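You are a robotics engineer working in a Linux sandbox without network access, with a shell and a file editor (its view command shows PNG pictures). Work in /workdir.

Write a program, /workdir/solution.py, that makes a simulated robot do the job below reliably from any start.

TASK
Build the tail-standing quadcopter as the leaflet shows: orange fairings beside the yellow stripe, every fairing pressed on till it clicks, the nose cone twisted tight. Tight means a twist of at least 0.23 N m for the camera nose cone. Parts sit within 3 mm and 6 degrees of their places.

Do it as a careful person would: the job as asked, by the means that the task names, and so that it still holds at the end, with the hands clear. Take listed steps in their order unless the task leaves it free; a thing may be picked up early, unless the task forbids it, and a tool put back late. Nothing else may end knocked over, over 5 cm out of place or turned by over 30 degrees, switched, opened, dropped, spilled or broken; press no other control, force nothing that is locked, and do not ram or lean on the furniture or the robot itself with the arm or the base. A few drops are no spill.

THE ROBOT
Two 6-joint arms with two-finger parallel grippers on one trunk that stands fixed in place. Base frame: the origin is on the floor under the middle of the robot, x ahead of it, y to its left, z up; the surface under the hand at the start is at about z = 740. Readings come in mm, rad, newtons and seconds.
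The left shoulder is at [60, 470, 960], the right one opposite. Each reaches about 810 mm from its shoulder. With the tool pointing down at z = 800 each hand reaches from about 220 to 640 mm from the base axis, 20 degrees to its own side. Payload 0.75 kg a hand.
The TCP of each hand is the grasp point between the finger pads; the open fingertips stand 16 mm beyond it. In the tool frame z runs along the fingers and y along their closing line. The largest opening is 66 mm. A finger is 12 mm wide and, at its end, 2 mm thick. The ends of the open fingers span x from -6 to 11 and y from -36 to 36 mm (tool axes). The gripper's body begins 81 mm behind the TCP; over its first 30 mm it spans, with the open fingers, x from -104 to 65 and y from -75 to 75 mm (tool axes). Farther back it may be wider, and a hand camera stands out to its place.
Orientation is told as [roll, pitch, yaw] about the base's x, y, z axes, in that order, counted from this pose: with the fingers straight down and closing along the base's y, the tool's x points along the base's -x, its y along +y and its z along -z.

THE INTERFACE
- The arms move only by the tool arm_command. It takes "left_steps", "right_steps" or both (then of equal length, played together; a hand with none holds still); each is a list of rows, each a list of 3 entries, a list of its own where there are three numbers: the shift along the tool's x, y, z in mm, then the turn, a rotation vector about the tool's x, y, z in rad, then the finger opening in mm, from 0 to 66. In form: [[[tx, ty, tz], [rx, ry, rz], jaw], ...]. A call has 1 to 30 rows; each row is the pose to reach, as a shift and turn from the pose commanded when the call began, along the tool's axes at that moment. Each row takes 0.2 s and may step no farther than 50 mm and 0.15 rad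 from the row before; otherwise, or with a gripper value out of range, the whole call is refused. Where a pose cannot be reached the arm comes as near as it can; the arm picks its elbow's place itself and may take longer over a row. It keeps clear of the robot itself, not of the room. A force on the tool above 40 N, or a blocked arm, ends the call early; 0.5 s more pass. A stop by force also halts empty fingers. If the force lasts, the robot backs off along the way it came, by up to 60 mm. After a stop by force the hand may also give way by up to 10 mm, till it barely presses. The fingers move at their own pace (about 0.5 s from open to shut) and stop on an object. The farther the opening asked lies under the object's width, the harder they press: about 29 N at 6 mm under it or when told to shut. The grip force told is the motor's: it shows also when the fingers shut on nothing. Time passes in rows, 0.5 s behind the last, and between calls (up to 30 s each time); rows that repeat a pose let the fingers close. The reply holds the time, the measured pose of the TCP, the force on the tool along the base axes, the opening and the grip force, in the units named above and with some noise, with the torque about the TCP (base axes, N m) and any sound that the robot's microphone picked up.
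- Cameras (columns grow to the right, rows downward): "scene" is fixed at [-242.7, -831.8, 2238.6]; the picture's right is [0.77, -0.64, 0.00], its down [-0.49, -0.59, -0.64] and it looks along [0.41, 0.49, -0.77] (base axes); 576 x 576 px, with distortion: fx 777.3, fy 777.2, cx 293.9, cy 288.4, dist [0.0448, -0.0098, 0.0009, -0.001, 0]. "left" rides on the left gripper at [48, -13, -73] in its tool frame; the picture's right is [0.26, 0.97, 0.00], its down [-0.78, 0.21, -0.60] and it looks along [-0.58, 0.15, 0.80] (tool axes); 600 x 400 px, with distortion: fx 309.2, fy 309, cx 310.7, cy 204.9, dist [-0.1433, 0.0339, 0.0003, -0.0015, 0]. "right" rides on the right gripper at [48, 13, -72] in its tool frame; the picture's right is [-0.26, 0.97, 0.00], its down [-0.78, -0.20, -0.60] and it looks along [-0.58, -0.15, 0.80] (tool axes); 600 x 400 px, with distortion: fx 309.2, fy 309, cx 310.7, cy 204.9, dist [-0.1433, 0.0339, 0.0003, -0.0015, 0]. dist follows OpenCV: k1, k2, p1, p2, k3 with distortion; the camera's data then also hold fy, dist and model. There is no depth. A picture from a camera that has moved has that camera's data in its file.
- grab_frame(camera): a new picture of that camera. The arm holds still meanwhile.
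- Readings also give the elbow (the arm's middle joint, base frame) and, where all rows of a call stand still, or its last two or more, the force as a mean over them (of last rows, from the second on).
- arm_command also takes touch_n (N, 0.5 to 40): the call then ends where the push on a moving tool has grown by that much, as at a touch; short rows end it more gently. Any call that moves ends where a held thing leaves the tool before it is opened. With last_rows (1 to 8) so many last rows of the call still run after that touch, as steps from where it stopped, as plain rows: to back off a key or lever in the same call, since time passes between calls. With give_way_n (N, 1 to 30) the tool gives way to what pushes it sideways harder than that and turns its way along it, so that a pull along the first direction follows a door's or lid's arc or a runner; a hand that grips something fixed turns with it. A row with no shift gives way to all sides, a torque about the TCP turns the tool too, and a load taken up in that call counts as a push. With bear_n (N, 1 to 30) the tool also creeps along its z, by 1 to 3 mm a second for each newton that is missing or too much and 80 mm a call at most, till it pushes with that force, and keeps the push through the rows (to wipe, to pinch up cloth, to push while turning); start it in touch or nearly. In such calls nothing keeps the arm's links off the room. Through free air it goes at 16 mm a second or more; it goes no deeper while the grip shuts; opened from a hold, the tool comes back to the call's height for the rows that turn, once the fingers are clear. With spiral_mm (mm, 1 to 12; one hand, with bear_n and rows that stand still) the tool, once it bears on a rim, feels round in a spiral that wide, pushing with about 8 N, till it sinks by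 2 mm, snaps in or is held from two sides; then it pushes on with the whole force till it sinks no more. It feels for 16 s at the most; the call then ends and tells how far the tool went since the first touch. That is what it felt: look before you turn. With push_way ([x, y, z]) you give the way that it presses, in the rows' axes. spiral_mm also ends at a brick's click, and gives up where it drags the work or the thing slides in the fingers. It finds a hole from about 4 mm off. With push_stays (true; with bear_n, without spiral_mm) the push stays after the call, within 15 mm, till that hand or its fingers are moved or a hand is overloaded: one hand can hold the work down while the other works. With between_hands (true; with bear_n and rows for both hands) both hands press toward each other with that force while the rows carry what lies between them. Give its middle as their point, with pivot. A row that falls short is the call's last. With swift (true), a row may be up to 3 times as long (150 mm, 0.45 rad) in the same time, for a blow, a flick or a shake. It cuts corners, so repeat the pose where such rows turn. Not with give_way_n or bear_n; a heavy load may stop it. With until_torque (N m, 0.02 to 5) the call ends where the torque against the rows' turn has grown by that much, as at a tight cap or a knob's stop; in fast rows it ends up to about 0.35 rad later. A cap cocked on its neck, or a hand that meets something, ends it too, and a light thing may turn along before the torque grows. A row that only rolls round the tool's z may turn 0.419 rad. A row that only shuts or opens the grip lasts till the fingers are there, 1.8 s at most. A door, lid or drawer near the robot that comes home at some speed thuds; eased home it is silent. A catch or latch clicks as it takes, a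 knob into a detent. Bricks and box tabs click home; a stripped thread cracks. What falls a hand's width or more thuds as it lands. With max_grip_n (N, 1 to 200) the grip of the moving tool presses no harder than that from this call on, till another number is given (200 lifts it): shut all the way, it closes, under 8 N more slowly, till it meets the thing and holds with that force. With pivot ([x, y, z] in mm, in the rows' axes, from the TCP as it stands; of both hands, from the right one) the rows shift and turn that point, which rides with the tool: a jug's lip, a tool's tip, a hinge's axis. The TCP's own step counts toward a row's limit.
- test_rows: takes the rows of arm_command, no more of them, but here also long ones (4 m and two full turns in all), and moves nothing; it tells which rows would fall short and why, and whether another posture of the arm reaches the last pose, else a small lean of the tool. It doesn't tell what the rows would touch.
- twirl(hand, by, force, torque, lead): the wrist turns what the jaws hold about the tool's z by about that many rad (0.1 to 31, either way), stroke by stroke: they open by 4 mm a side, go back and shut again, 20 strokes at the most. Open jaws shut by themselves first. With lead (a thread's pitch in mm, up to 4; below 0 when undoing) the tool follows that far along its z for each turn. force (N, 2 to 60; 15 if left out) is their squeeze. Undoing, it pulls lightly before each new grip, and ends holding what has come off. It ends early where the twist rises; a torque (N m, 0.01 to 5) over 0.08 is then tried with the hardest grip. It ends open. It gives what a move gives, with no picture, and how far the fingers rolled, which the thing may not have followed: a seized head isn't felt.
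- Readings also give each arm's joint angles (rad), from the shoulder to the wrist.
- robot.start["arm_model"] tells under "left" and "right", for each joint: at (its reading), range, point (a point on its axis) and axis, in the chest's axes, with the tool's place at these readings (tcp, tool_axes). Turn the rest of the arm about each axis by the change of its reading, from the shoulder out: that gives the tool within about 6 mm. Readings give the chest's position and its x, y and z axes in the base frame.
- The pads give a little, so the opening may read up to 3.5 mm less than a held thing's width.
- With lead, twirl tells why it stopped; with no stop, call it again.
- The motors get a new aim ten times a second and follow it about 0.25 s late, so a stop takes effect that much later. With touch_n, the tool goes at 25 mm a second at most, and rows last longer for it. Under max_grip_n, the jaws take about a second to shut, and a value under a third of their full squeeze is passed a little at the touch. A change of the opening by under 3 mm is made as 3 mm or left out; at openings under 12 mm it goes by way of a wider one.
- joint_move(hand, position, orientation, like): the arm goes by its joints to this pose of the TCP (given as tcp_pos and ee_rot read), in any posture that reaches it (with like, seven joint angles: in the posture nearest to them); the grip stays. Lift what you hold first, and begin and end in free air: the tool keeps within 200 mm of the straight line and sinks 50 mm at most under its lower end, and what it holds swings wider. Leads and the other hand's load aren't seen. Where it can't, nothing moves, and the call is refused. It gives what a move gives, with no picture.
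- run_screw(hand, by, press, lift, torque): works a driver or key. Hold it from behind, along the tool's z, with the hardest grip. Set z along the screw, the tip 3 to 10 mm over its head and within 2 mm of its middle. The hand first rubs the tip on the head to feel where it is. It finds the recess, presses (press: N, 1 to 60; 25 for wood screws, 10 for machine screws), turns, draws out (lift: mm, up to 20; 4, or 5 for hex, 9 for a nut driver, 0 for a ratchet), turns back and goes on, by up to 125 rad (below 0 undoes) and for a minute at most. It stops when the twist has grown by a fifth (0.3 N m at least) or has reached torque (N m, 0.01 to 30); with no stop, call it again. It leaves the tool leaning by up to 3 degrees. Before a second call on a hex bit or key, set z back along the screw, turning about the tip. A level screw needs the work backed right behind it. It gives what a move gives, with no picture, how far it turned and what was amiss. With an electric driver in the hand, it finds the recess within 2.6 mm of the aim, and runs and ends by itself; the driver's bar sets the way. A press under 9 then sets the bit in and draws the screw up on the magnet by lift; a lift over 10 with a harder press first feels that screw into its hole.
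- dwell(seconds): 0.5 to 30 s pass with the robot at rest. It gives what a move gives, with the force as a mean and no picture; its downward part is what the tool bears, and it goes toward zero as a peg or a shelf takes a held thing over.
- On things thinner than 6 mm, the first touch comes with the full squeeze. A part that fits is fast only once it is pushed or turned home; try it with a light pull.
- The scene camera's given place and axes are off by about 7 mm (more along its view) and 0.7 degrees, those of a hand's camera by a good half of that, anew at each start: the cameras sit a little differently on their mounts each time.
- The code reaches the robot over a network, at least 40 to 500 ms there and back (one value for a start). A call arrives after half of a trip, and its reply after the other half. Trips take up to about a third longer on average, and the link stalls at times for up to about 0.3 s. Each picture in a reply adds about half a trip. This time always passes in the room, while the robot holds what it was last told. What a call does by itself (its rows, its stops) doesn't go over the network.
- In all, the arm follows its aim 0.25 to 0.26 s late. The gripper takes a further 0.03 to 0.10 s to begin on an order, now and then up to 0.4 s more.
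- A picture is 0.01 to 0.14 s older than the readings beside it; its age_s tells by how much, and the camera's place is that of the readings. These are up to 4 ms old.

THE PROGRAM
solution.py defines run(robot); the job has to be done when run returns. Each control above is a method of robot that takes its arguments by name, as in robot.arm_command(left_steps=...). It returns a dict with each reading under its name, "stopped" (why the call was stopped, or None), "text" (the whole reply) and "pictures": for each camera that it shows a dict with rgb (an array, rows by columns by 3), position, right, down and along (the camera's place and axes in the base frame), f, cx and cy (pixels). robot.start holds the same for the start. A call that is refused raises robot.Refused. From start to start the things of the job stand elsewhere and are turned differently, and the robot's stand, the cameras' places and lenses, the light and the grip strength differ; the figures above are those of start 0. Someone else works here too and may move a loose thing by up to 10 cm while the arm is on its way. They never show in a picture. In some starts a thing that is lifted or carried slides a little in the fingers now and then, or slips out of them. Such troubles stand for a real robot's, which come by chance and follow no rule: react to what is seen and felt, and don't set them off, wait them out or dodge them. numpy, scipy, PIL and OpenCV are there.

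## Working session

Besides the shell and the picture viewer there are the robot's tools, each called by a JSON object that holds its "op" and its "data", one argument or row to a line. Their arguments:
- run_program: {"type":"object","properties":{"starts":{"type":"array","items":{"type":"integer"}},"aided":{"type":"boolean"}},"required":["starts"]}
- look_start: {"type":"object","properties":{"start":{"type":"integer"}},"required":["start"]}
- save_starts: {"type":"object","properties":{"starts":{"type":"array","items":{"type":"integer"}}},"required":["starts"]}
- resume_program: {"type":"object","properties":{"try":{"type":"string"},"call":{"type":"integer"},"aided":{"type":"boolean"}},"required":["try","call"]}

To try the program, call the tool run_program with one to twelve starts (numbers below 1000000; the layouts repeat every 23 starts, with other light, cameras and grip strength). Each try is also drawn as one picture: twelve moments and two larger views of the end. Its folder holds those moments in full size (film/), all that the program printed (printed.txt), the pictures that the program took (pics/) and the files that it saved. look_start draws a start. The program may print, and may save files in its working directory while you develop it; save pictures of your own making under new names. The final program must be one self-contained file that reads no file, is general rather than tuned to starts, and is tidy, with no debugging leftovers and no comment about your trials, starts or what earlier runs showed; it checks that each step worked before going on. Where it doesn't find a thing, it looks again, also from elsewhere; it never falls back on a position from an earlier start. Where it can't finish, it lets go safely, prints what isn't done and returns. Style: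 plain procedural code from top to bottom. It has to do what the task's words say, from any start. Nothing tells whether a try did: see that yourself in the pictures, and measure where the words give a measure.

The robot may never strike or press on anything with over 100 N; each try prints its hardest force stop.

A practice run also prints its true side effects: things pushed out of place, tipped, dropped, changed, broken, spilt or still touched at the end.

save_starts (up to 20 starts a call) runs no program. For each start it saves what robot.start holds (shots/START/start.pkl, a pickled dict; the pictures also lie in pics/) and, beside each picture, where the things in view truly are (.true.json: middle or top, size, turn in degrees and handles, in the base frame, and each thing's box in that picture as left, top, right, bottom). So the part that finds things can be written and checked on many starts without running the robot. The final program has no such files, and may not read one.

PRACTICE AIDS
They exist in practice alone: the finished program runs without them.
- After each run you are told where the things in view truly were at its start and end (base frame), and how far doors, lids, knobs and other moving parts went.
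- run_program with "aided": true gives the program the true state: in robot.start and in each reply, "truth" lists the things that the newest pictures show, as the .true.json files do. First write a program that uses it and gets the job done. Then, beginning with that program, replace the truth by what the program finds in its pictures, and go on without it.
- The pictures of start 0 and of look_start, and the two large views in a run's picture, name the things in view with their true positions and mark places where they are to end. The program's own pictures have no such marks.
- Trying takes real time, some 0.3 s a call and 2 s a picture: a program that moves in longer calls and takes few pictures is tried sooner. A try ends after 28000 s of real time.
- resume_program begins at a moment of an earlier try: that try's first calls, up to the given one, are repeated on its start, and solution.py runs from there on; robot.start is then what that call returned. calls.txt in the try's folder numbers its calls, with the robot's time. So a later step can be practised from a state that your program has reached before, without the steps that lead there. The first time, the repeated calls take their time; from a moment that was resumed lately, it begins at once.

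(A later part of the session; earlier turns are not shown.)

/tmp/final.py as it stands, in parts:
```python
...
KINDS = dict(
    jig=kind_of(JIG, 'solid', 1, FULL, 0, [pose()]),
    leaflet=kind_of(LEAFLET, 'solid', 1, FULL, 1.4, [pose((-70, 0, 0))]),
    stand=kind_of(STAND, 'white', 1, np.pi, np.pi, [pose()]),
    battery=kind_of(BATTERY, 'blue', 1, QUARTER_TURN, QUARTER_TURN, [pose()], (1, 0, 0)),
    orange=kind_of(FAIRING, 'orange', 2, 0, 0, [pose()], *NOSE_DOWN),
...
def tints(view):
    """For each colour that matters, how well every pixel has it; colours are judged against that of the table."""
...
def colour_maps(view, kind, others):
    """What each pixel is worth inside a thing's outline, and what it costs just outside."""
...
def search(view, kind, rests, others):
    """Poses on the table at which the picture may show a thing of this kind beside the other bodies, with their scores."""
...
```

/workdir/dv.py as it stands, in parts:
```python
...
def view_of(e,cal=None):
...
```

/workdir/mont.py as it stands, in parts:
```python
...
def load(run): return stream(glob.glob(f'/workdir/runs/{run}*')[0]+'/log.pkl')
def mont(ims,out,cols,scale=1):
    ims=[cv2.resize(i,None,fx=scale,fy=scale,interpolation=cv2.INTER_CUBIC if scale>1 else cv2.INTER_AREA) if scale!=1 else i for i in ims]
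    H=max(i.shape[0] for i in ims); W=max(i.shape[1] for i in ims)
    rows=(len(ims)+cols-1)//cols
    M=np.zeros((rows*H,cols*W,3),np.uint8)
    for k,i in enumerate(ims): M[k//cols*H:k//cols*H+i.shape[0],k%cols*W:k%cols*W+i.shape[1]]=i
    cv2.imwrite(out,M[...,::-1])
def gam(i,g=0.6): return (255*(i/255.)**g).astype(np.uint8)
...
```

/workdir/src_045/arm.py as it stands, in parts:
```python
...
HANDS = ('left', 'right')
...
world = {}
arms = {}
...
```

View /workdir/v/a.png

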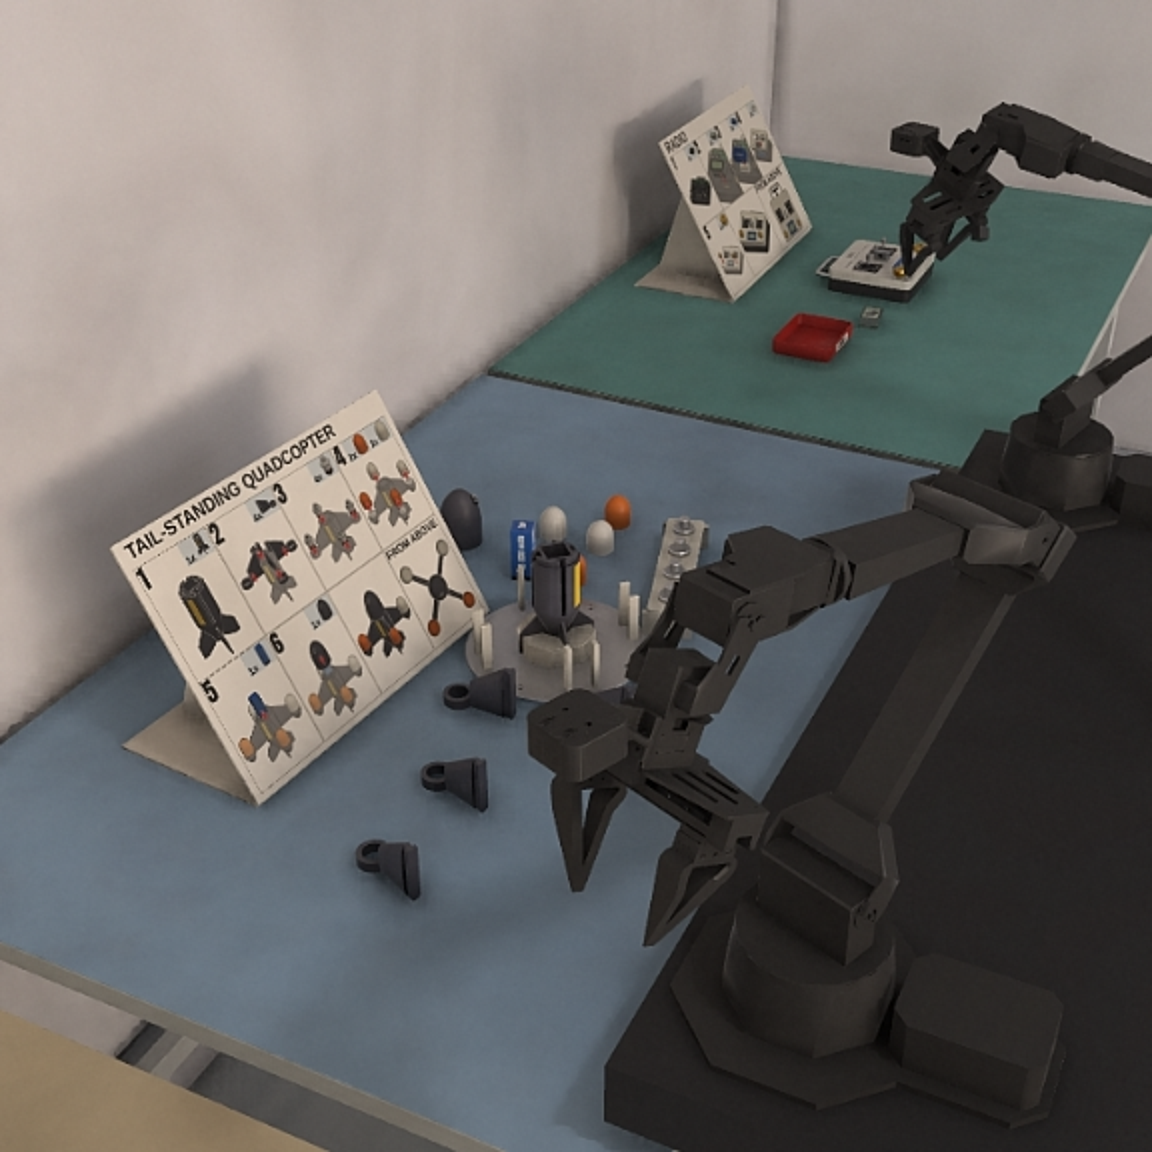

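```bash
cd /workdir; cat > t40.py <<'E'
from dv import *
L=load('046_start223')
v=view_of(L[0])
print(v['T'][:3,3], world['jig'])
r=search(v,'jig',KINDS['jig']['rests'],[])
for s,T in r: print(s,T[:3,3])
t=tints(v)['solid']
m=colour_maps(v,'jig',[])
mont([gam(v['rgb'].astype(np.uint8)),np.dstack([(t*255).astype(np.uint8)]*3),np.dstack([((m[...,0]+1)*127).astype(np.uint8)]*3)],'v/a.png',3)
print({h:arms[h]['rest'] for h in HANDS})
E
python3 t40.py; cat src/arm.py src/calib.py
```

```text
[-167.9 1327.  1781.7] [[  1.   0.   0.   0.]
 [  0.   1.   0.   0.]
 [  0.   0.   1. 740.]
 [  0.   0.   0.   1.]]
0.36799818 [516.34  31.38 740.  ]
0.36521107 [519.    26.78 740.  ]
0.33541852 [ 831.69 -125.25  740.  ]
0.30796564 [750.9  308.68 740.  ]
0.30458912 [750.29 313.81 740.  ]
0.30114007 [ 884.67 -107.25  740.  ]
0.27657324 [877.68 134.24 740.  ]
0.27358627 [882.1  135.21 740.  ]
{'left': array([ 1.2 , -0.75,  2.15,  0.  ,  1.3 ,  0.  ]), 'right': array([-0.3 , -0.75,  2.15,  0.  ,  1.3 ,  0.  ])}


# ---------------------------------------------------------------- the arms and their errors

HANDS = ('left', 'right')
TABLE_HEIGHT = 740.0
DOWN = np.diag([-1.0, 1.0, -1.0])
UPPER_ARM, FOREARM, HAND_LENGTH, ELBOW_OFFSET = 305.85, 300.0, 199.75, 0.19595
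JOINT_SIGNS = {'left': np.array([-1, 1, 1, -1, 1, -1]), 'right': np.ones(6)}
JOINT_LOW = np.array([-2.0, -1.6, 0.0, -2.95, 0.12, -2.95])
JOINT_HIGH = np.array([2.0, 1.215, 2.9, 2.95, 2.15, 2.95])
# Per arm: offsets of the six joints, shift and turn of its base, shift and turn of its camera on the mount.
ARM_ERRORS = np.r_[0.025, 0.008, 0.008, 0.06, 0.03, 0.04, [5, 5, 2], [0.007] * 3, [3] * 3, [0.006] * 3]

# How far the joints give, in rad per N m, and how far an aim must lead to move them when they bear no load.
GIVE = np.array([0.005, 0.003, 0.003, 0.010, 0.008, 0.015])
STICTION = np.array([0.0036, 0.0028, 0.0028, 0.002, 0.002, 0.004])

world = {}
arms = {}


def other(hand):
    return HANDS[1 - HANDS.index(hand)]


def chain(hand, q, errors=np.zeros(18)):
    """Tool pose, joint axes and points on them, for joint readings q and the given errors of the arm."""
    q = q + errors[:6]
    shoulder = arms[hand]['shoulder'] + errors[6:9]
    base = turn(errors[9:12]) @ Rz(q[0])
    forearm = base @ Ry(q[1] + q[2])
    rolled = forearm @ Rz(q[3])
    R = rolled @ Ry(q[4]) @ Rz(q[5])
    elbow = shoulder + base @ Ry(q[1] + ELBOW_OFFSET)[:, 2] * UPPER_ARM
    wrist = elbow + forearm[:, 2] * FOREARM
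    axes = np.array([base[:, 2], base[:, 1], base[:, 1], forearm[:, 2], rolled[:, 1], R[:, 2]])
    return pose(wrist + R[:, 2] * HAND_LENGTH, R), axes, np.array([shoulder, shoulder, elbow, wrist, wrist, wrist])


def turn_slopes(axes, points, place):
    """Nudges of a pose at place, one column for a unit turn about each axis."""
    return np.vstack([np.cross(axes, place - points).T, axes.T])


def tool_at(hand, q):
    return chain(hand, q, arms[hand]['errors'])[0]


def tool_pose(hand):
    return tool_at(hand, arms[hand]['q'])


def camera_mount(hand):
    return nudged(arms[hand]['mount'], arms[hand]['errors'][12:])


def camera_slopes(hand, q, place):
    """Nudges of a pose at place that rides with the camera, one column for each error of the arm."""
    tool, axes, points = chain(hand, q, arms[hand]['errors'])
    eye = (tool @ camera_mount(hand))[:3, 3]
    shifts = np.eye(6)[:, :3]
    return np.hstack([turn_slopes(axes, points, place), shifts, turn_slopes(np.eye(3), points[0], place),
                      shifts @ tool[:3, :3], turn_slopes(tool[:3, :3].T, eye, place)])


def joints_for(hand, T, reach=601.0):
    """Joint readings that put the true tool at T, or None."""
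    errors = arms[hand]['errors']
    T = inv(pose(arms[hand]['shoulder'] + errors[6:9], turn(errors[9:12]))) @ T
    wrist = T[:3, 3] - HAND_LENGTH * T[:3, 2]
    span = np.linalg.norm(wrist)
    if not 200 < span < reach:
        return None
    bend = np.arccos((span ** 2 - UPPER_ARM ** 2 - FOREARM ** 2) / (2 * UPPER_ARM * FOREARM))
    rise = np.arctan2(np.hypot(*wrist[:2]), wrist[2]) - np.arctan2(FOREARM * np.sin(bend), UPPER_ARM + FOREARM * np.cos(bend))
    base = np.arctan2(wrist[1], wrist[0])
    M = (Rz(base) @ Ry(rise + bend)).T @ T[:3, :3]
    q = np.array([base, rise - ELBOW_OFFSET, bend + ELBOW_OFFSET, np.arctan2(M[1, 2], M[0, 2]),
                  np.arccos(np.clip(M[2, 2], -1, 1)), np.arctan2(M[2, 1], -M[2, 0])]) - errors[:6]
    return q if np.all((q > JOINT_LOW) & (q < JOINT_HIGH)) else None


def leaning(heading, lean, roll=0.0):
    """Tool axes with the fingers leaning from the vertical toward the heading."""
    return Rz(heading) @ Ry(-lean) @ DOWN @ Rz(roll)


def read_pose(hand, reply):
    return pose(reply[hand + '_tcp_pos'], Rotation.from_euler('xyz', reply[hand + '_ee_rot']).as_matrix() @ DOWN)


def take_readings(reply):
    """Keep the reply; the coarse joint readings are sharpened by the finer reading of the tool's pose."""
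    world['reply'] = reply
    scale = np.repeat([1 / 0.12, 1 / 0.001], 3)
    for hand in HANDS:
        q = np.delete(reply[hand + '_joint angles'], 2) * JOINT_SIGNS[hand]
        T, axes, points = chain(hand, q)
        J = turn_slopes(axes, points, T[:3, 3]) * scale[:, None]
        arms[hand]['q'] = q + np.linalg.solve(J.T @ J + np.eye(6) / 0.0015 ** 2, J.T @ (gap(read_pose(hand, reply), T) * scale))
        arms[hand]['width'] = reply[hand + '_gripper_width']
    return reply


def begin(robot):
    start = robot.start
    world.clear()
    world.update(robot=robot, sightings=[], things=[], pictures=0, heard='', ready=False, slack=0.0, entered=set())
    world['jig'] = world['first_jig'] = pose((0, 0, TABLE_HEIGHT))
    for hand in HANDS:
        arms[hand] = dict(shoulder=np.round(np.add(start['chest position'], start['arm_model'][hand]['point'][1])),
                          mount=inv(read_pose(hand, start)) @ make_view(start['pictures'][hand])['told'],
                          errors=np.zeros(18), jaw=66.0, held=None, adrift=True)
    take_readings(start)
    for hand in HANDS:
        arms[hand]['aim'] = arms[hand]['q'].copy()


# ---------------------------------------------------------------- moving

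def rows_between(hand, first, last, pace):
    """Joint vectors from first to last, so close that each makes a row."""
    for count in itertools.count(1):
        path = [first + (last - first) * k / count for k in range(count + 1)]
        poses = [chain(hand, q)[0] for q in path]
        steps = np.array([gap(b, a) for a, b in zip(poses, poses[1:])])
        longest = max(np.linalg.norm(steps[:, :3], axis=1).max() / pace, np.linalg.norm(steps[:, 3:], axis=1).max() / 0.14)
        if longest <= 1 and np.abs(last - first).max() / count < 0.2:
            return path[1:]


def play(hand, aims, pace=45.0, hold=0):
    """Lead the arm's aim through these joint vectors. Tells whether all rows ran."""
    arm = arms[hand]
    if arm['adrift']:
        settle(hand)
    path = [q for a, b in zip([arm['aim']] + list(aims), aims) for q in rows_between(hand, a, b, pace)]
    path += path[-1:] * hold
    for first in range(0, len(path), 28):
        part = path[first:first + 28]
        back = inv(chain(hand, arm['aim'])[0])
        steps = [back @ chain(hand, q)[0] for q in part]
        rows = [[S[:3, 3].tolist(), turn_of(S[:3, :3]).tolist(), float(arm['jaw'])] for S in steps]
        try:
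            reply = take_readings(world['robot'].arm_command(**{hand + '_steps': rows}))
        except world['robot'].Refused:
            return False
        world['heard'] += reply['text'].partition('heard')[2]
        arm['aim'] = part[-1]
        if reply['stopped'] or 'approached as far as' in reply['text']:
            arm.update(aim=arm['q'] + dead_band(hand, arm['q'])[0], adrift=True)
            return False
    return True


def settle(hand):
    """Make the arm's aim known again after a call that ended early: a move by the joints sets it outright."""
    arm, robot = arms[hand], world['robot']
    arm.update(aim=arm['q'] + dead_band(hand, arm['q'])[0], adrift=False)
    T = chain(hand, arm['aim'])[0]
    try:
        take_readings(robot.joint_move(hand=hand, position=T[:3, 3].tolist(),
                                       orientation=Rotation.from_matrix(T[:3, :3] @ DOWN).as_euler('xyz').tolist(),
                                       like=np.insert(arm['aim'] * JOINT_SIGNS[hand], 2, 0).tolist()))
    except robot.Refused:
        arm['aim'] = arm['q'].copy()


def dead_band(hand, q):
    """Middle and half width of the range of aims, counted from q, in which sag and friction keep the joints at q."""
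    tool, axes, points = chain(hand, q)
    loads = ((7.85, (points[0] + points[2]) / 2, 2), (7.16, (points[2] + points[3]) / 2, 3), (7.06, apply(tool, [-15, 0, -105]), 6))
    torque = sum(-weight / 1000 * turn_slopes(axes, points, place)[2] * (np.arange(6) < joints) for weight, place, joints in loads)
    return -GIVE * torque, STICTION + 0.0015 * np.abs(torque)


def aims_for(hand, path, start):
    """Aims that lead the joints along the path by as much as sag and friction hold them back."""
    aims, at = [], start
    for q in path:
        way = np.sign(q - at) * (np.abs(q - at) > 0.0006)
        middle, half = dead_band(hand, q)
        aims.append(q + middle + way * half)
        at = np.where(way != 0, q, at)
    return aims


def drive(hand, path, pace=45.0, hold=1):
    return play(hand, aims_for(hand, path, arms[hand]['q']), pace, hold)


def within_reach(hand, T, reach=602.0):
    """T, drawn level toward the shoulder as far as the arm's length demands."""
    wrist = T[:3, 3] - HAND_LENGTH * T[:3, 2] - arms[hand]['shoulder'] - arms[hand]['errors'][6:9]
    excess = np.hypot(*wrist[:2]) - np.sqrt(max(reach ** 2 - wrist[2] ** 2, 0))
    return pose(-max(excess, 0) * unit(wrist * [1, 1, 0])) @ T


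def straight(hand, first, last, step=12.0):
    """Joint vectors along the straight way between two tool poses, or None where part of it is out of reach."""
    way = gap(last, first)
    count = int(max(np.linalg.norm(way[:3]) / step, np.linalg.norm(way[3:]) / 0.1)) + 1
    path = [joints_for(hand, within_reach(hand, nudged(first, way * k / count), 603.5), 604.0) for k in range(1, count + 1)]
    return None if any(q is None for q in path) else path


def glide(hand, goal, step=12.0, hold=1):
    path = straight(hand, tool_pose(hand), goal, step)
    return path is not None and drive(hand, path, hold=hold)


def hover(hand, goal, point, good, tries, rise=10.0):
    """Come down onto the goal over and over, each time allowing for the last miss, till a point of the tool misses it
    by so little that good(miss, tries so far) holds. Tells whether it came near.

    Every joint arrives moving, and the same way each time, so that its friction acts alike."""
    arm = arms[hand]
    q, over = joints_for(hand, goal, 604.0), joints_for(hand, within_reach(hand, raised(goal, rise), 604.0), 604.5)
    if q is None or over is None:
        return False
    tool, axes, points = chain(hand, q, arm['errors'])
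    J = turn_slopes(axes, points, apply(tool, point))
    back = np.where(np.linalg.solve(J, np.eye(6)[2]) < 0, -1, 1) * np.maximum(np.abs(over - q), [0.005, 0.005, 0.006, 0.012, 0.012, 0.012])
    aims = aims_for(hand, [over] + [q + share * back for share in (1, 0.6, 0.35, 0.15, 0)], q)
    trim = np.zeros(6)
    for k in range(tries):
        if not play(hand, [aims[n] + trim for n in (0, 0, 1, 1, 2, 3, 4, 5)], hold=2):
            return False
        miss = apply(tool_pose(hand), point) - apply(goal, point)
        if good(miss, k):
            break
        trim -= J[:3].T @ np.linalg.solve(J[:3] @ J[:3].T + 30.0 ** 2 * np.eye(3), np.clip(miss, -3, 3) * [0.6, 0.6, 0.4])
    note('hover', k + 1, miss)
    return np.hypot(*miss[:2]) < 3 and miss[2] < 6


def ease(hand, shift):
    """Go on by a small shift from where the tool is, keeping the lead that the joints have."""
    arm = arms[hand]
    start = tool_pose(hand)
    path = straight(hand, start, pose(shift) @ start, 2.0)
    return path is not None and play(hand, [q + arm['aim'] - arm['q'] for q in path], hold=1)


def push_lead(hand, q, point, force):
    """How far the aim must lead the joints for a point of the tool to push down with a force in N."""
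    tool, axes, points = chain(hand, q)
    return -GIVE * turn_slopes(axes, points, apply(tool, point))[2] * force / 1000


def bear(hand, force, point, base, rows=3):
    """Push down on a point of the tool with a force in N, by leading the aim beyond base."""
    arm = arms[hand]
    aim = base + push_lead(hand, arm['q'], point, force)
    return play(hand, [arm['aim'] + (aim - arm['aim']) * (k + 1) / rows for k in range(rows)], hold=2)


def relax(hand):
    """Take back whatever lead or push the aim has, so that the tool stays where it is when the fingers open."""
    return play(hand, [arms[hand]['q'] + dead_band(hand, arms[hand]['q'])[0]], hold=1)


def set_jaw(hand, opening):
    arms[hand]['jaw'] = opening
    return play(hand, [arms[hand]['aim']], hold=3)


# ---------------------------------------------------------------- looking, and learning the arms' errors

def look(camera):
    """A new picture, with the camera put where all that has been learned says that it is."""
    view = make_view(world['robot'].grab_frame(camera=camera)['pictures'][camera])
    world['pictures'] += 1
    view.update(camera=camera, number=world['pictures'])
    if camera in HANDS:
        view['q'] = arms[camera]['q'].copy()
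        view['T'] = tool_pose(camera) @ camera_mount(camera)
        view['free'] = finger_free(camera, view)
    else:
        view['T'][:3, 3] += world['jig'][:3, 3] - world['first_jig'][:3, 3]
    for hand in HANDS:
        if arms[hand]['held']:
            arms[hand]['held']['T'] = tool_pose(hand) @ arms[hand]['held']['grip']
    return view


def jig_spread(hand, q):
    """Covariance of the jig's pose as this arm's camera will find it."""
    J = sighting_slopes(hand, q)
    return J @ world['spread'] @ J.T + spread_of(0.4, 0.003)


def sighting_slopes(hand, q):
    J = np.zeros((6, 40))
    J[:, 18 * HANDS.index(hand):][:, :18] = camera_slopes(hand, q, world['jig'][:3, 3])
    J[:, 36:] = -np.eye(6)[:, [0, 1, 2, 5]]
    return J


def calibrate():
    """Fit the errors of both arms and the jig's place to all sightings of the jig."""
    prior = np.diag(1 / np.r_[ARM_ERRORS, ARM_ERRORS, 30, 30, 3, 0.2] ** 2)
    before = world['jig']
    for _ in range(3):
        x = np.r_[arms['left']['errors'], arms['right']['errors'], gap(world['jig'], world['first_jig'])[[0, 1, 2, 5]]]
        known, pull = prior.copy(), -prior @ x
        for hand, q, seen, weight in world['sightings']:
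            misfit = gap(tool_at(hand, q) @ camera_mount(hand) @ seen, world['jig'])
            J = sighting_slopes(hand, q)
            trust = weight / (1 + misfit @ weight @ misfit / 60) if len(world['sightings']) > 10 else weight
            known += J.T @ trust @ J
            pull -= J.T @ trust @ misfit
        world['spread'] = np.linalg.inv(known)
        x = x + world['spread'] @ pull
        arms['left']['errors'], arms['right']['errors'] = x[:18], x[18:36]
        world['jig'] = nudged(world['first_jig'], np.r_[x[36:39], 0, 0, x[39]])
    for thing in world['things']:
        thing['T'] = pose((world['jig'] - before)[:3, 3]) @ thing['T']


def likely_poses(view, shape, T, spread, count):
    """Poses drawn from the spread around T and slid across the picture to where the edges fit best."""
    _, points, _, normals = visible_edges(view, shape, T, [(shape, T)])
    pick = np.linspace(0, len(points) - 1, min(len(points), 200)).astype(int)
    points, normals = points[pick], normals[pick]
    middle = apply(T, points.mean(0))
    depth = apply(inv(view['T']), middle)[2]
    steps = np.arange(-10, 11, 2.5)
    shifts = np.stack(np.meshgrid(steps, steps), -1).reshape(-1, 1, 2)
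    trials = []
    for step in np.random.default_rng(len(world['sightings'])).multivariate_normal(np.zeros(6), spread, count):
        score = edge_score(view, pixels_of(view, apply(nudged(T, step), points)) + shifts, normals, 2.5)
        step[:3] += view['T'][:3, :2] @ shifts[score.argmax(), 0] * depth / view['lens']['f']
        trials.append((score.max(), nudged(T, step)))
    return [T for _, T in sorted(trials, key=lambda trial: -trial[0])[:5]]


def sight_jig(view):
    """Find the jig in a hand camera's picture and learn from it. Tells whether it was seen well."""
    hand, jig = view['camera'], world['jig']
    spread = jig_spread(hand, view['q'])
    doubt = np.sqrt(np.trace(spread[:3, :3]))
    starts = [jig] + (likely_poses(view, JIG, jig, 1.5 * spread, int(min(150 * doubt, 4000))) if doubt > 3 else [])
    fit = max((match(view, JIG, T, 4 * spread, (), (6, 5, 4, 3, 2, 1.5), jig) for T in starts), key=lambda fit: fit['count'])
    note('jig', hand, doubt, fit['share'], fit['count'])
    if fit['share'] < 0.55 or fit['count'] < 150:
        return False
    top = np.eye(6)
    top[:3, 3:] = np.cross([0, 0, 110], np.eye(3)).T
    noise = 6 * np.linalg.inv(fit['known'] + np.linalg.inv(spread_of(20, 0.2))) + top @ spread_of(0.2, 0.0008) @ top.T
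    seen = inv(view['T']) @ fit['T']
    world['sightings'].append((hand, view['q'], seen, np.linalg.inv(noise)))
    calibrate()
    view['T'] = world['jig'] @ inv(seen)
    return True


def viewpoint(hand, target, heading, dip, distance, roll=0.0):
    """Tool pose from which the hand's camera looks at the target along the heading, dipping by this angle."""
    axes = Rz(heading) @ Ry(np.pi / 2 + dip) @ Rz(np.pi / 2 + roll)
    camera = pose(target - distance * axes[:, 2], axes @ Rx(-0.2))
    return camera @ inv(camera_mount(hand))
```

View /workdir/v/a.png

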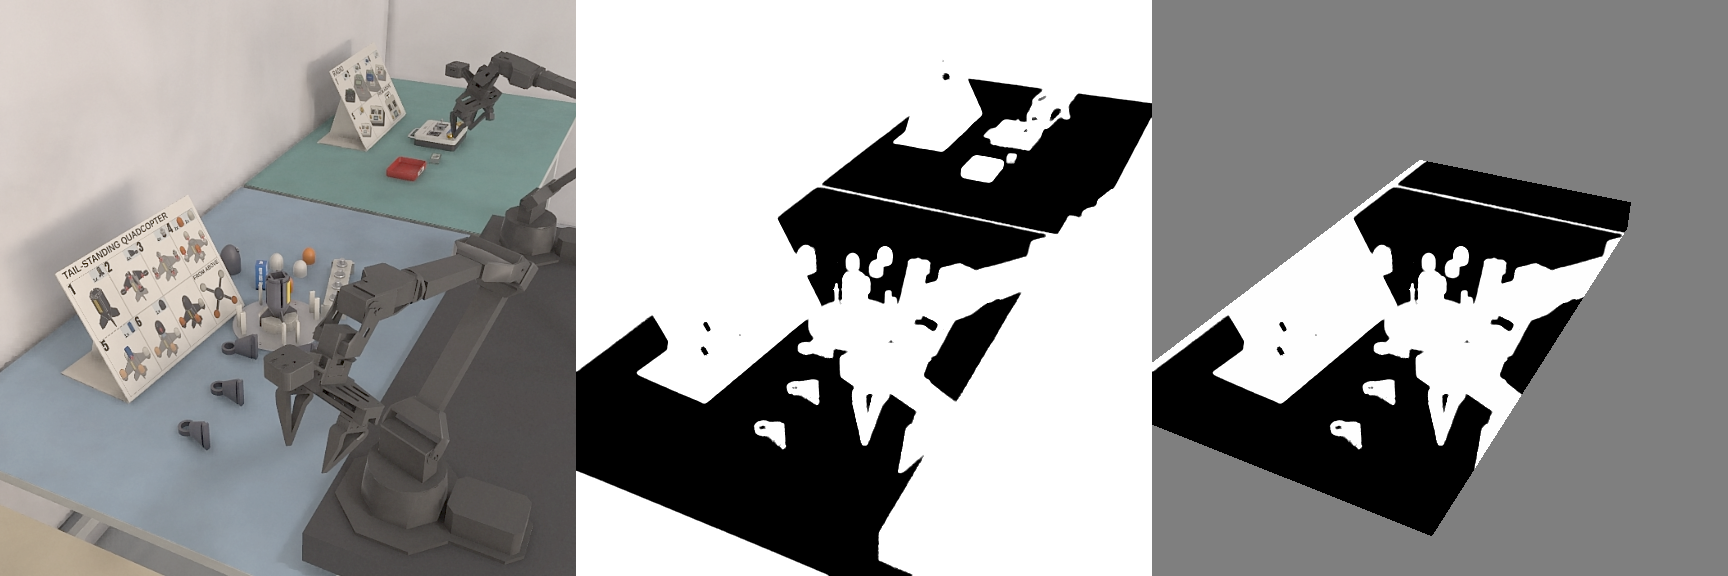

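```bash
cd /workdir; cat src/plan.py src/hand.py
```

```text
# ---------------------------------------------------------------- where parts go, and how a hand gets them there

TIP = np.array([3.3, 0, 13])
LOOK_BACK = 95.0
# By how many mm the room that is wanted around the hand is cut down, step by step, where there is no other way.
SLACKS = (0.0, 1.2, 2.4, 4.0)
LEANS, WING_LEANS = (12, 24, 33, 40, 46, 51, 56, 62, 68), (0, 10, 20, 30, 38, 45, 51, 56, 61, 66)
RIGHTING_LEANS, SHIFTING_LEANS = (44, 50, 56, 62), (75, 90, 105, 120, 135)


def pinch(point, headings, leans, width, openings, cost=0.0, use='standing', short=0.0, rolls=None):
    """Grasps with the fingertips at a point of a part, or short of it; T is the tool's pose in the part's frame.

    width is what the jaws then read, and openings are the roomy and the tight one to come with.
    A grasp is of use for a 'standing' or a 'lying' part, or is a 'makeshift' that only gets a standing one into the open."""
    angles = itertools.product(headings, np.radians(leans), np.radians(rolls or ((0, 180) if use == 'lying' else (0,))))
    return [dict(T=pose(point - R @ (TIP + [0, 0, short]), R), point=np.array(point, float), width=width, openings=openings,
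                 cost=cost, use=use) for R in itertools.starmap(leaning, angles)]


CONE_HEADINGS = np.arange(24) * np.pi / 12
FAIRING_GRASPS = (pinch((0, 0, 14), [0], LEANS, 33.6, (48, 41)) + pinch((0, 0, 23), [0], LEANS, 33.6, (48, 41), 1)
                  + pinch((0, 0, 24), [0, np.pi / 48], range(33, 46, 3), 33.6, (46, 40), 3, 'makeshift', rolls=(-35, -25, 25, 35))
                  + pinch((0, 0, 15), [0], RIGHTING_LEANS + SHIFTING_LEANS, 33.6, (52, 44), use='lying'))
GRASPS = dict(
    wing=(pinch((24, 0, 26), [0, np.pi], WING_LEANS, 11.4, (32, 21)) + pinch((20, 0, 37), [0, np.pi], WING_LEANS, 11.4, (32, 21), 0.4)
          + pinch((26.9, 3, 24), [-QUARTER_TURN], RIGHTING_LEANS + (75, 90), 52.5, (66, 62), use='lying')
          + pinch((26.9, -3, 24), [QUARTER_TURN], RIGHTING_LEANS + (75, 90), 52.5, (66, 62), use='lying')),
    motor=(pinch((0, 0, 13), [0], LEANS, 12.3, (24, 20))
           + pinch((0, 0, 13), [0], RIGHTING_LEANS + (68,), 12.3, (36, 24), use='lying', rolls=(0,))
           + pinch((0, 0, 13), [0], RIGHTING_LEANS, 12.3, (36, 24), 6, 'lying', rolls=(180,))
           + pinch((0, 0, -11), [0], SHIFTING_LEANS, 20.5, (42, 32), use='lying')),
    orange=FAIRING_GRASPS,
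    white=FAIRING_GRASPS,
    battery=(pinch((0, 0, 58), [0], LEANS, 26.8, (46, 39)) + pinch((0, 0, 66), [0], LEANS, 26.8, (46, 39), 1)
             + pinch((0, 0, 58), [-0.3, 0.3], LEANS, 26.8, (46, 39), 3, 'makeshift')
             + pinch((0, 0, 66), [-0.3, 0.3], LEANS, 26.8, (46, 39), 4, 'makeshift')
             + pinch((0, 0, 45), [0], RIGHTING_LEANS + SHIFTING_LEANS, 26.8, (46, 39), use='lying')),
    cone=(pinch((0, 0, 22), CONE_HEADINGS, LEANS, 54.5, (66, 62)) + pinch((0, 0, 33), CONE_HEADINGS, LEANS, 54.5, (66, 62), 1)
          + pinch((0, 0, 43), CONE_HEADINGS, LEANS, 53.5, (66, 62), 3, 'makeshift')
          + pinch((0, 0, 43), CONE_HEADINGS, LEANS[-4:], 52.0, (66, 62), 5, 'makeshift', short=7)
          + pinch((0, 0, 26), [np.pi], RIGHTING_LEANS + (68,) + SHIFTING_LEANS, 54.5, (66, 62), use='lying')))
# The point of each part that leads into its seat.
FEET = dict(dict.fromkeys(GRASPS, (0, 0, 0)), wing=(2.1, 0, 0), motor=(0, 0, MOTOR_FOOT))
# For each sort of seat, in mm above a part's place there: where its foot meets the rim, how far down it must
# come to be surely in, and how far down it must be led before it may be let go.
SEATS = dict(slot=(71, 58, 50), ring=(22.4, 18, 13), stand=(22.4, 18, 10), cap=(FLANGE_TOP, 2.8, 0), bay=(56, 52, 25), nose=(6, 4.4, 3),
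             table=(0, 0, 0))
# And the height at which it may be moved sideways over the seat and what stands up from that.
CLEAR_HEIGHTS = dict(slot=83, ring=40, stand=40, cap=27, bay=68, nose=34, table=15)
BEARERS = dict(ring='slot', cap='ring')


def table_seat(T):
    return 'table', tuple(T.flat)


def seat_pose(seat):
    """Where a part ends in a seat."""
    sort, k = seat
    if sort == 'table':
        return np.reshape(k, (4, 4))
    if sort == 'stand':
        return bearer_of(seat)['T'] @ pose((STAND_SEATS[k], 0, STAND_HEIGHT))
    if sort == 'ring':
        return levelled(bearer_of(seat)['T'] @ pose((RING_PLACE, 0, RING_HEIGHT)))
    if sort == 'cap':
        return levelled(bearer_of(seat)['T'])
    if sort == 'slot':
        return world['fuselage'] @ pose(R=Rz(DIAGONALS[k])) @ pose((RAIL_PLACE, 0, SLOT_FLOOR))
    if sort == 'bay':
        return world['fuselage'] @ pose((0, 0, BAY_FLOOR), Rz(DIAGONALS[0]))
    return world['fuselage'] @ pose((0, 0, SHOULDER_RING), Rz(QUARTER_TURN))


def steps():
    """The leaflet's steps as (kind, seat); within each step the seats far from the robot come first."""
    far_first = sorted(range(4), key=lambda k: -(Rz(world['stripe'] + DIAGONALS[k])[:2, 0] @ [1, 0.1]))
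    return ([('wing', ('slot', k)) for k in far_first] + [('motor', ('ring', k)) for k in far_first]
            + [('orange' if np.cos(DIAGONALS[k]) < 0 else 'white', ('cap', k)) for k in far_first]
            + [('battery', ('bay', 0)), ('cone', ('nose', 0))])


def bearer_of(seat):
    """The thing that a seat is part of, unless that is the fuselage or the table."""
    if seat[0] == 'stand':
        return next(iter(things_of('stand')), None)
    return thing_at(BEARERS[seat[0]], seat[1]) if seat[0] in BEARERS else None


def seat_exists(seat):
    return bearer_of(seat) is not None or seat[0] not in ('stand', *BEARERS)


def vacant_seats(kind):
    """The seats for a kind of part that exist by now and are empty."""
    seats = [('stand', k) for k in range(4) if kind == 'motor']
    seats += [seat for part, seat in steps() if part == kind] if world['ready'] else []
    return [seat for seat in seats if seat_exists(seat) and not thing_at(*seat)]


def holds_for(kind, use, leans=None):
    """Holds (hand, number of the grasp) of one use, if wanted only those that lean within a range of degrees."""
    low, high = leans or (0, 180)
    return [(hand, number) for hand in HANDS for number, grasp in enumerate(GRASPS[kind])
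            if grasp['use'] == use and low - 1 < np.degrees(np.arccos(-grasp['T'][2, 2])) < high + 1]


def backed(T, distance):
    """A tool pose drawn back along the fingers; a hand that leans far over its camera is righted a little on the way."""
    lean = np.arccos(np.clip(-T[2, 2], -1, 1)) * (T[2, 0] < 0)
    return T @ pose((0, 0, -distance), Ry(0.45 * max(lean - 0.45, 0) * distance / LOOK_BACK))


def strain(q):
    """How awkward a posture is: nearly stretched, with a straight wrist, or much twisted."""
    beyond = np.maximum([0.75 - q[2], 0.55 - q[4], q[4] - 1.9, abs(q[3]) - 1.1, abs(q[5]) - 1.5], 0)
    return ((beyond / [0.22, 0.22, 0.2, 1.0, 1.0]) ** 2).sum()


def crowding(hand, q, opening, solids, slack=0.0):
    """How tight the room around the hand is; endless where it might touch."""
    balls = balls_of(hand, q, opening)
    room = (np.minimum(gaps(balls, solids), balls[:, 2] - balls[:, 3] - world['jig'][2, 3] + 0.2 * MARGINS) + slack + world['slack']) / MARGINS
    fingers = 2 * len(FINGER_BALLS)
    lack = np.maximum([1 - room[:fingers].min(), 1 - room[fingers:].min()], 0)
    return np.inf if lack.max() > 0.75 else 4 * (lack ** 2).sum()


def station_cost(hand, tool, rise, opening, width, solids, limit=np.inf, slack=0.0):
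    """The cost of opening and shutting the fingers at a tool pose that the hand reaches along them or from rise mm above."""
    reach = 602.0 + 0.7 * min(slack + world['slack'], 2)
    q = joints_for(hand, tool, reach)
    over = None if q is None else joints_for(hand, raised(tool, rise), reach + 0.5)
    if over is None:
        return np.inf
    cost = max(strain(q), strain(over)) + 0.7 * (1 + tool[2, 2]) + 6 * tool[2, 1] ** 2
    if cost < limit:
        cost += max(crowding(hand, q, jaws, solids, slack) for jaws in (opening, width))
    for distance in (25, 55, LOOK_BACK):
        q = joints_for(hand, backed(tool, distance), reach) if cost < limit else None
        if q is None:
            return np.inf
        cost += 0.3 * crowding(hand, q, opening, solids, slack)
    return cost


def best_station(hand, kind, T, grasp, rise, solids, tight, slack=0.0):
    """The best way to have a part at T in this grasp: its cost, the turn of the part about its axis, and the jaws' opening."""
    spins = np.arange(0, FULL - 0.01, KINDS[kind]['period'] or np.pi / 24)
    tools = T @ np.array([pose(R=Rz(spin)) for spin in spins]) @ grasp['T']
    spans = np.linalg.norm(tools[:, :3, 3] - HAND_LENGTH * tools[:, :3, 2] - arms[hand]['shoulder'], axis=1)
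    best = np.inf, 0.0, 66
    for k in np.argsort(spans):
        if spans[k] < 620 and tools[k, 2, 2] < -0.3 and abs(tools[k, 2, 1]) < 0.42:
            for opening, extra in zip(grasp['openings'], (0, tight)):
                if extra < best[0]:
                    cost = station_cost(hand, tools[k], rise, opening, grasp['width'], solids, best[0] - extra, slack)
                    best = min(best, (cost + extra, spins[k], opening))
    return best


def stations(kind, T, rise, holds, solids, tight=1.0):
    """The best station for each of the holds that will do for a part at T."""
    found = {}
    for hand, number in holds:
        if np.linalg.norm(T[:3, 3] - arms[hand]['shoulder']) < 850:
            cost, spin, opening = best_station(hand, kind, T, GRASPS[kind][number], rise + 10, solids, tight)
            if cost < np.inf:
                found[hand, number] = cost + GRASPS[kind][number]['cost'], spin, opening
    return found


def placings(kind, seat, holds, solids, tight=1.0):
    """The stations for letting a part go in a seat."""
    free = SEATS[seat[0]][2]
    return stations(kind, raised(seat_pose(seat), free), CLEAR_HEIGHTS[seat[0]] - 10 - free, holds, solids, tight)


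def depth_of(thing):
    """How far a part must rise to be out of its seat."""
    return max(SEATS[thing['seat'][0]][0] - gap(thing['T'], seat_pose(thing['seat']))[2], 0) if thing['seat'] else 0


def least_cost(options):
    return min(options.values(), default=(np.inf,))[0]


def surroundings(*left_out, more=()):
    return solids_of(bodies_but(*left_out) + [(TRUNK, pose())] + list(more))


def pickings(thing, solids):
    """The stations for picking a part up; holds that failed on it cost more."""
    kind, found = thing['kind'], {}
    for use in ('lying',) if is_lying(thing['T']) else ('standing', 'makeshift'):
        if least_cost(found) > 3:
            found.update(stations(kind, thing['T'], depth_of(thing), holds_for(kind, use), solids))
    return {hold: (cost + 0.5 * len(thing['misses']) + thing['misses'].count(hold), *rest) for hold, (cost, *rest) in found.items()}


def stopovers(kind, rest, solids):
    """Free seats in which a part may wait, upright or in another rest, each with a cost for nearness to other things."""
    if kind == 'motor' and rest is None:
        return [(seat, 0.0) for seat in vacant_seats(kind)]
    period = KINDS[kind]['period'] if rest is None else FULL
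    found = []
    for x, y in itertools.product(range(295, 600, 55), range(-480, 481, 60)):
        for yaw in np.arange(0, period - 0.01, np.pi / 6) if period else [0.0]:
            T = pose((x, y, world['jig'][2, 3]), Rz(yaw)) @ (pose() if rest is None else rest)
            room = gaps(balls_in(KINDS[kind]['shape'], T), solids, 70.0).min()
            if room > 22:
                found.append((table_seat(T), ((70 - room) / 45) ** 2))
    return found


def cheapest(options, count):
    """The cheapest few holds of each hand."""
    ranked = sorted(options, key=options.get)
    return [hold for hand in HANDS for hold in [hold for hold in ranked if hold[0] == hand][:count]]


def move_of(cost, thing, hold, station, seat):
    grasp = GRASPS[thing['kind']][hold[1]]
    grasp = dict(grasp, T=pose(R=Rz(station[1])) @ grasp['T'])
    return dict(cost=cost, thing=thing, hold=hold, hand=hold[0], grasp=grasp, opening=station[2], seat=seat)


def cheapest_move(moves):
    return min(filter(None, moves), key=lambda move: move['cost'], default=None)


def plan_stopover(thing, picking, onward, rest=None, future=()):
    """The best move to a stopover from which one of the onward holds, each with its further cost, can take the part."""
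    kind, solids, later = thing['kind'], surroundings(thing), surroundings(thing, more=future)
    first, best = cheapest(picking, 4), None
    for stop, nearness in sorted(stopovers(kind, rest, later) if picking else [], key=lambda entry: entry[1]):
        limit = best['cost'] - 0.1 - least_cost(picking) - nearness if best else np.inf
        holds = [hold for hold in onward if onward[hold] < limit]
        taking = stations(kind, seat_pose(stop), SEATS[stop[0]][0], holds, later)
        further = min((cost + onward[hold] for hold, (cost, _, _) in taking.items()), default=np.inf)
        if further < limit and np.abs(gap(seat_pose(stop), thing['T']) / [20, 20, 20, 0.2, 0.2, 0.2]).max() > 1:
            putting = placings(kind, stop, first, solids)
            best = cheapest_move([best] + [move_of(picking[hold][0] + cost + nearness + further, thing, hold, picking[hold], stop)
                                           for hold, (cost, _, _) in putting.items()])
    return best


def plan_move(things, seat, placing):
    """The next move that brings one of the standing things toward the seat: straight there, or to a stopover first."""
    picks = [(thing, pickings(thing, surroundings(thing))) for thing in things]
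    best = cheapest_move(move_of(station[0] + placing[hold][0], thing, hold, station, seat)
                         for thing, picking in picks for hold, station in picking.items() if hold in placing)
    thing, picking = min(picks, key=lambda pick: least_cost(pick[1]))
    if least_cost(picking) + least_cost(placing) + 2.5 < (best['cost'] if best else np.inf):
        detour = plan_stopover(thing, picking, {hold: placing[hold][0] + 2.5 for hold in cheapest(placing, 3)})
        best = cheapest_move([best, detour and detour['seat'] != seat and detour])
    return best


def finished_shapes():
    """The wings and fairings as they will stand on the fuselage."""
    wings = [seat_pose(('slot', k)) for k in range(4)]
    return [(WING, T) for T in wings] + [(FAIRING, T @ pose((RING_PLACE, 0, RING_HEIGHT))) for T in wings]


def loose_parts():
    return [thing for thing in things_of(*GRASPS) if thing['seat'] is None]


def plan_opening(thing, picking):
    """A move that stands a part up in the open or, if it lies awkwardly for that, lays it down better."""
    kind, future = thing['kind'], finished_shapes()
    easy = [hold for hold in holds_for(kind, 'standing', (30, 33)) if GRASPS[kind][hold[1]]['cost'] == 0]
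    easy = dict.fromkeys(easy[::len(easy) // 8 + 1], 0.0)
    if not is_lying(thing['T']):
        return plan_stopover(thing, picking, easy, None, future)
    righting = holds_for(kind, 'lying', (0, 68))
    move = plan_stopover(thing, {hold: picking[hold] for hold in righting if hold in picking}, easy, None, future)
    if move is None or move['cost'] > 7:
        flattest = max(KINDS[kind]['rests'], key=lambda rest: rest[2, :2] @ thing['T'][2, :2] - abs(rest[2, 2]))
        move = cheapest_move([move, plan_stopover(thing, picking, dict.fromkeys(holds_for(kind, 'lying', (56, 56)), 4.0), flattest, future)])
    return move


def plan_clearing(thing):
    """A move that sets a part in the open or, where no hand gets at it, the neighbour that is most in the way."""
    picking = pickings(thing, surroundings(thing))
    moves = [plan_opening(thing, picking)]
    if moves[0] is None or least_cost(picking) > 4:
        neighbours = [near for near in loose_parts() if near is not thing and np.linalg.norm((near['T'] - thing['T'])[:3, 3]) < 170]
        gains = [(least_cost(pickings(thing, surroundings(thing, near))), np.linalg.norm((near['T'] - thing['T'])[:3, 3]), k)
                 for k, near in enumerate(neighbours)]
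        for cost, _, k in sorted(gains):
            if moves[0] is None or cost < least_cost(picking) - 2:
                move = plan_opening(neighbours[k], pickings(neighbours[k], surroundings(neighbours[k])))
                if move:
                    return move
    return moves[0]


def shut_in_part():
    """A part that can hardly be picked up once the wings stand on the fuselage, the one that is easiest now."""
    costs = []
    for thing in loose_parts():
        if thing['kind'] != 'wing':
            later = least_cost(pickings(thing, surroundings(thing, more=finished_shapes())))
            now = least_cost(pickings(thing, surroundings(thing))) if later > 2.5 else later
            if later == np.inf or later > now + 1.5:
                costs.append((now, thing))
    return min(costs, key=lambda entry: entry[0], default=(0, None))[1]


# ---------------------------------------------------------------- travelling

def moving_balls(hand, q):
    """Spheres for the arm and for what it holds."""
    arm = arms[hand]
    balls = balls_of(hand, q, max(arm['jaw'], arm['width']))
    held = arm['held']
    return np.vstack([balls, balls_in(KINDS[held['kind']]['shape'], tool_at(hand, q) @ held['grip'])]) if held else balls


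def ascent(hand, q, floor):
    """Joint vectors that lead up from q till the hand and its load are above the floor."""
    balls, T = moving_balls(hand, q), tool_at(hand, q)
    height = floor - (balls[:, 2] - balls[:, 3]).min()
    return straight(hand, T, within_reach(hand, raised(T, height), 600.0), 25.0) if height > 3 else []


def travel(hand, goal):
    """Go up, across and down to a joint vector, no higher than is needed to pass over everything."""
    arm, table = arms[hand], world['jig'][2, 3]
    solids = surroundings(arm['held'])
    apart = balls_of(other(hand), arms[other(hand)]['q'], 66)
    best = 0.0, None
    for floor in (100, 165, 220, 290):
        up, down = ascent(hand, arm['q'], table + floor), ascent(hand, goal, table + floor)
        if up is None or down is None:
            continue
        first, last = ([arm['q']] + up)[-1], ([goal] + down)[-1]
        across = np.linspace(first, last, int(np.abs(last - first).max() / 0.04) + 2)
        room = min([30.0] + [5 * gaps(moving_balls(hand, q), solids).min() for q in up + down])
        for k, q in enumerate(across):
            balls = moving_balls(hand, q)
            spare = min(gaps(balls, solids).min(), (balls[:, 2] - balls[:, 3]).min() - table - 70,
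                        (cdist(balls[:, :3], apart[:, :3]) - balls[:, 3:] - apart[:, 3]).min())
            room = min(room, spare * (2 if k in (0, len(across) - 1) else 1))
        if room > best[0]:
            best = room, up + [first, last] + down[::-1] + [goal]
        if room > 20:
            break
    note('travel', floor, best[0])
    return best[1] is not None and drive(hand, best[1], 35.0 if arm['held'] else 45.0)


def rest_posture(hand, eye):
    """A posture beside the table in which the arm hides least of it from the eye."""
    rays = unit(table_grid(50) - eye)

    def shade(q):
        balls = balls_of(hand, q, 66)
        return (np.linalg.norm(np.cross(rays[:, None], balls[:, :3] - eye), axis=2) < balls[:, 3] + 15).any(1).sum() + abs(q[0])

    side = np.sign(arms[hand]['shoulder'][1])
    return min((np.array([side * swing, tilt, 2.15, 0, 1.3, 0]) for swing in (0.3, 0.6, 0.9, 1.2) for tilt in (-0.75, -0.45)), key=shade)


def park(hand):
    return np.abs(arms[hand]['q'] - arms[hand]['rest']).max() < 0.1 or travel(hand, arms[hand]['rest'])


# ---------------------------------------------------------------- the gripper's shape

def finger_shape(side):
    """One finger in tool axes, with the inner face of its tip at y = 0."""
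    shape = new_shape()
    sections = ((-1.2, 7.8, 0, 2.4, 16.7), (-13.8, 14.8, 3.3, 16.5, -17), (-20.8, 19, 5.4, 23.5, -35), (-27, 22, 7.5, 26.5, -50))
    blade = [(x, y, z) for x0, x1, y0, y1, z in sections for x in (x0, x1) for y in (y0, y1)]
    knuckle = [(18.3 + 9.6 * np.cos(a), y, -49.7 + 9.6 * np.sin(a)) for a in np.arange(12) * np.pi / 6 for y in (7, 26.5)]
    root = list(itertools.product((-38, 16), (7, 29), (-80, -46)))
    for corners in (blade, knuckle, root):
        add_hull(shape, np.array(corners) * [1, side, 1])
    return shape


FINGERS = {side: finger_shape(side) for side in (-1, 1)}


def fingers_of(hand):
    return [(FINGERS[side], tool_pose(hand) @ pose((0, side * arms[hand]['width'] / 2, 0))) for side in (-1, 1)]


def finger_free(hand, view):
    """The part of a hand camera's picture that its own fingers leave free."""
    doubt = np.sqrt(np.diag(world['spread'])[18 * HANDS.index(hand):][12:15].max())
    return cv2.distanceTransform(1 - cover(view, fingers_of(hand)), cv2.DIST_L2, 3) > 3 + 7 * doubt


FINGER_BALLS = np.array([(x, y, z, r) for xs, y, z, r in (
    ((1, 5.5), 1.5, 14.5, 2.2), ((-1, 3, 7), 3, 9, 3.2), ((-3, 2, 7), 5, 2, 4.5), ((-5, 1, 7), 7.3, -7, 5.8),
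    ((-7, 0.5, 8), 10, -17, 7.5), ((-10, 0, 9), 13, -30, 9.5), ((-16, 0, 17), 17, -47, 11.5), ((-8, 11), 17, -65, 14)) for x in xs])
PALM_BALLS = np.array([(x, y, -92, 17) for x in (-3, 11) for y in range(-60, 61, 20)]
                      + [(x, y, -82, 14) for x in (35, 52) for y in (-14, 0, 14)]
                      + [(-83, y, -115, 32) for y in (-8, 8)] + [(-45, 0, -118, 22), (-8, 0, -125, 34), (-5, 0, -160, 38), (0, 0, -200, 42)])


# The room that is wanted around each sphere of the two fingers, the palm and the arm.
MARGINS = np.repeat([6.0, 15.0, 30.0], [2 * len(FINGER_BALLS), len(PALM_BALLS), 12])
TRUNK = new_shape()
add_hull(TRUNK, list(itertools.product((-300, 200), (-700, 700), (600, 845))))


def balls_of(hand, q, width):
    """Spheres (x, y, z, radius) that cover the gripper and the arm."""
    tool, _, points = chain(hand, q, arms[hand]['errors'])
    finger = FINGER_BALLS + [0, width / 2, 0, 0]
    balls = np.vstack([finger, finger * [1, -1, 1, 1], PALM_BALLS])
    balls[:, :3] = apply(tool, balls[:, :3])
    share = np.linspace(0.15, 1, 6)[:, None]
    links = [np.c_[points[a] + share * (points[b] - points[a]), np.full(6, radius)] for a, b, radius in ((3, 2, 42), (2, 1, 60))]
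    return np.vstack([balls] + links)


def balls_in(shape, T):
    """Points at the middles and corners of a body's hulls, as spheres without size."""
    points = np.vstack([np.vstack([corners[::len(corners) // 24 + 1], middle]) for _, middle, _, corners in shape['hulls']])
    return np.c_[apply(T, points), np.zeros(len(points))]


def solids_of(bodies):
    """The planes, middles and radii of the bodies' hulls, in the base frame."""
    hulls = [(planes @ inv(T), apply(T, middle), radius) for shape, T in bodies for planes, middle, radius, _ in shape['hulls']]
    planes, middles, radii = zip(*hulls)
    return planes, np.array(middles), np.array(radii)


def gaps(balls, solids, enough=30.0):
    """How far each sphere is from the nearest solid, or enough."""
    planes, middles, radii = solids
    least = np.full(len(balls), enough)
    for k in np.flatnonzero((cdist(balls[:, :3], middles) - balls[:, 3:] - radii < enough).any(0)):
        least = np.minimum(least, (balls[:, :3] @ planes[k][:, :3].T + planes[k][:, 3]).max(1) - balls[:, 3])
    return least
```

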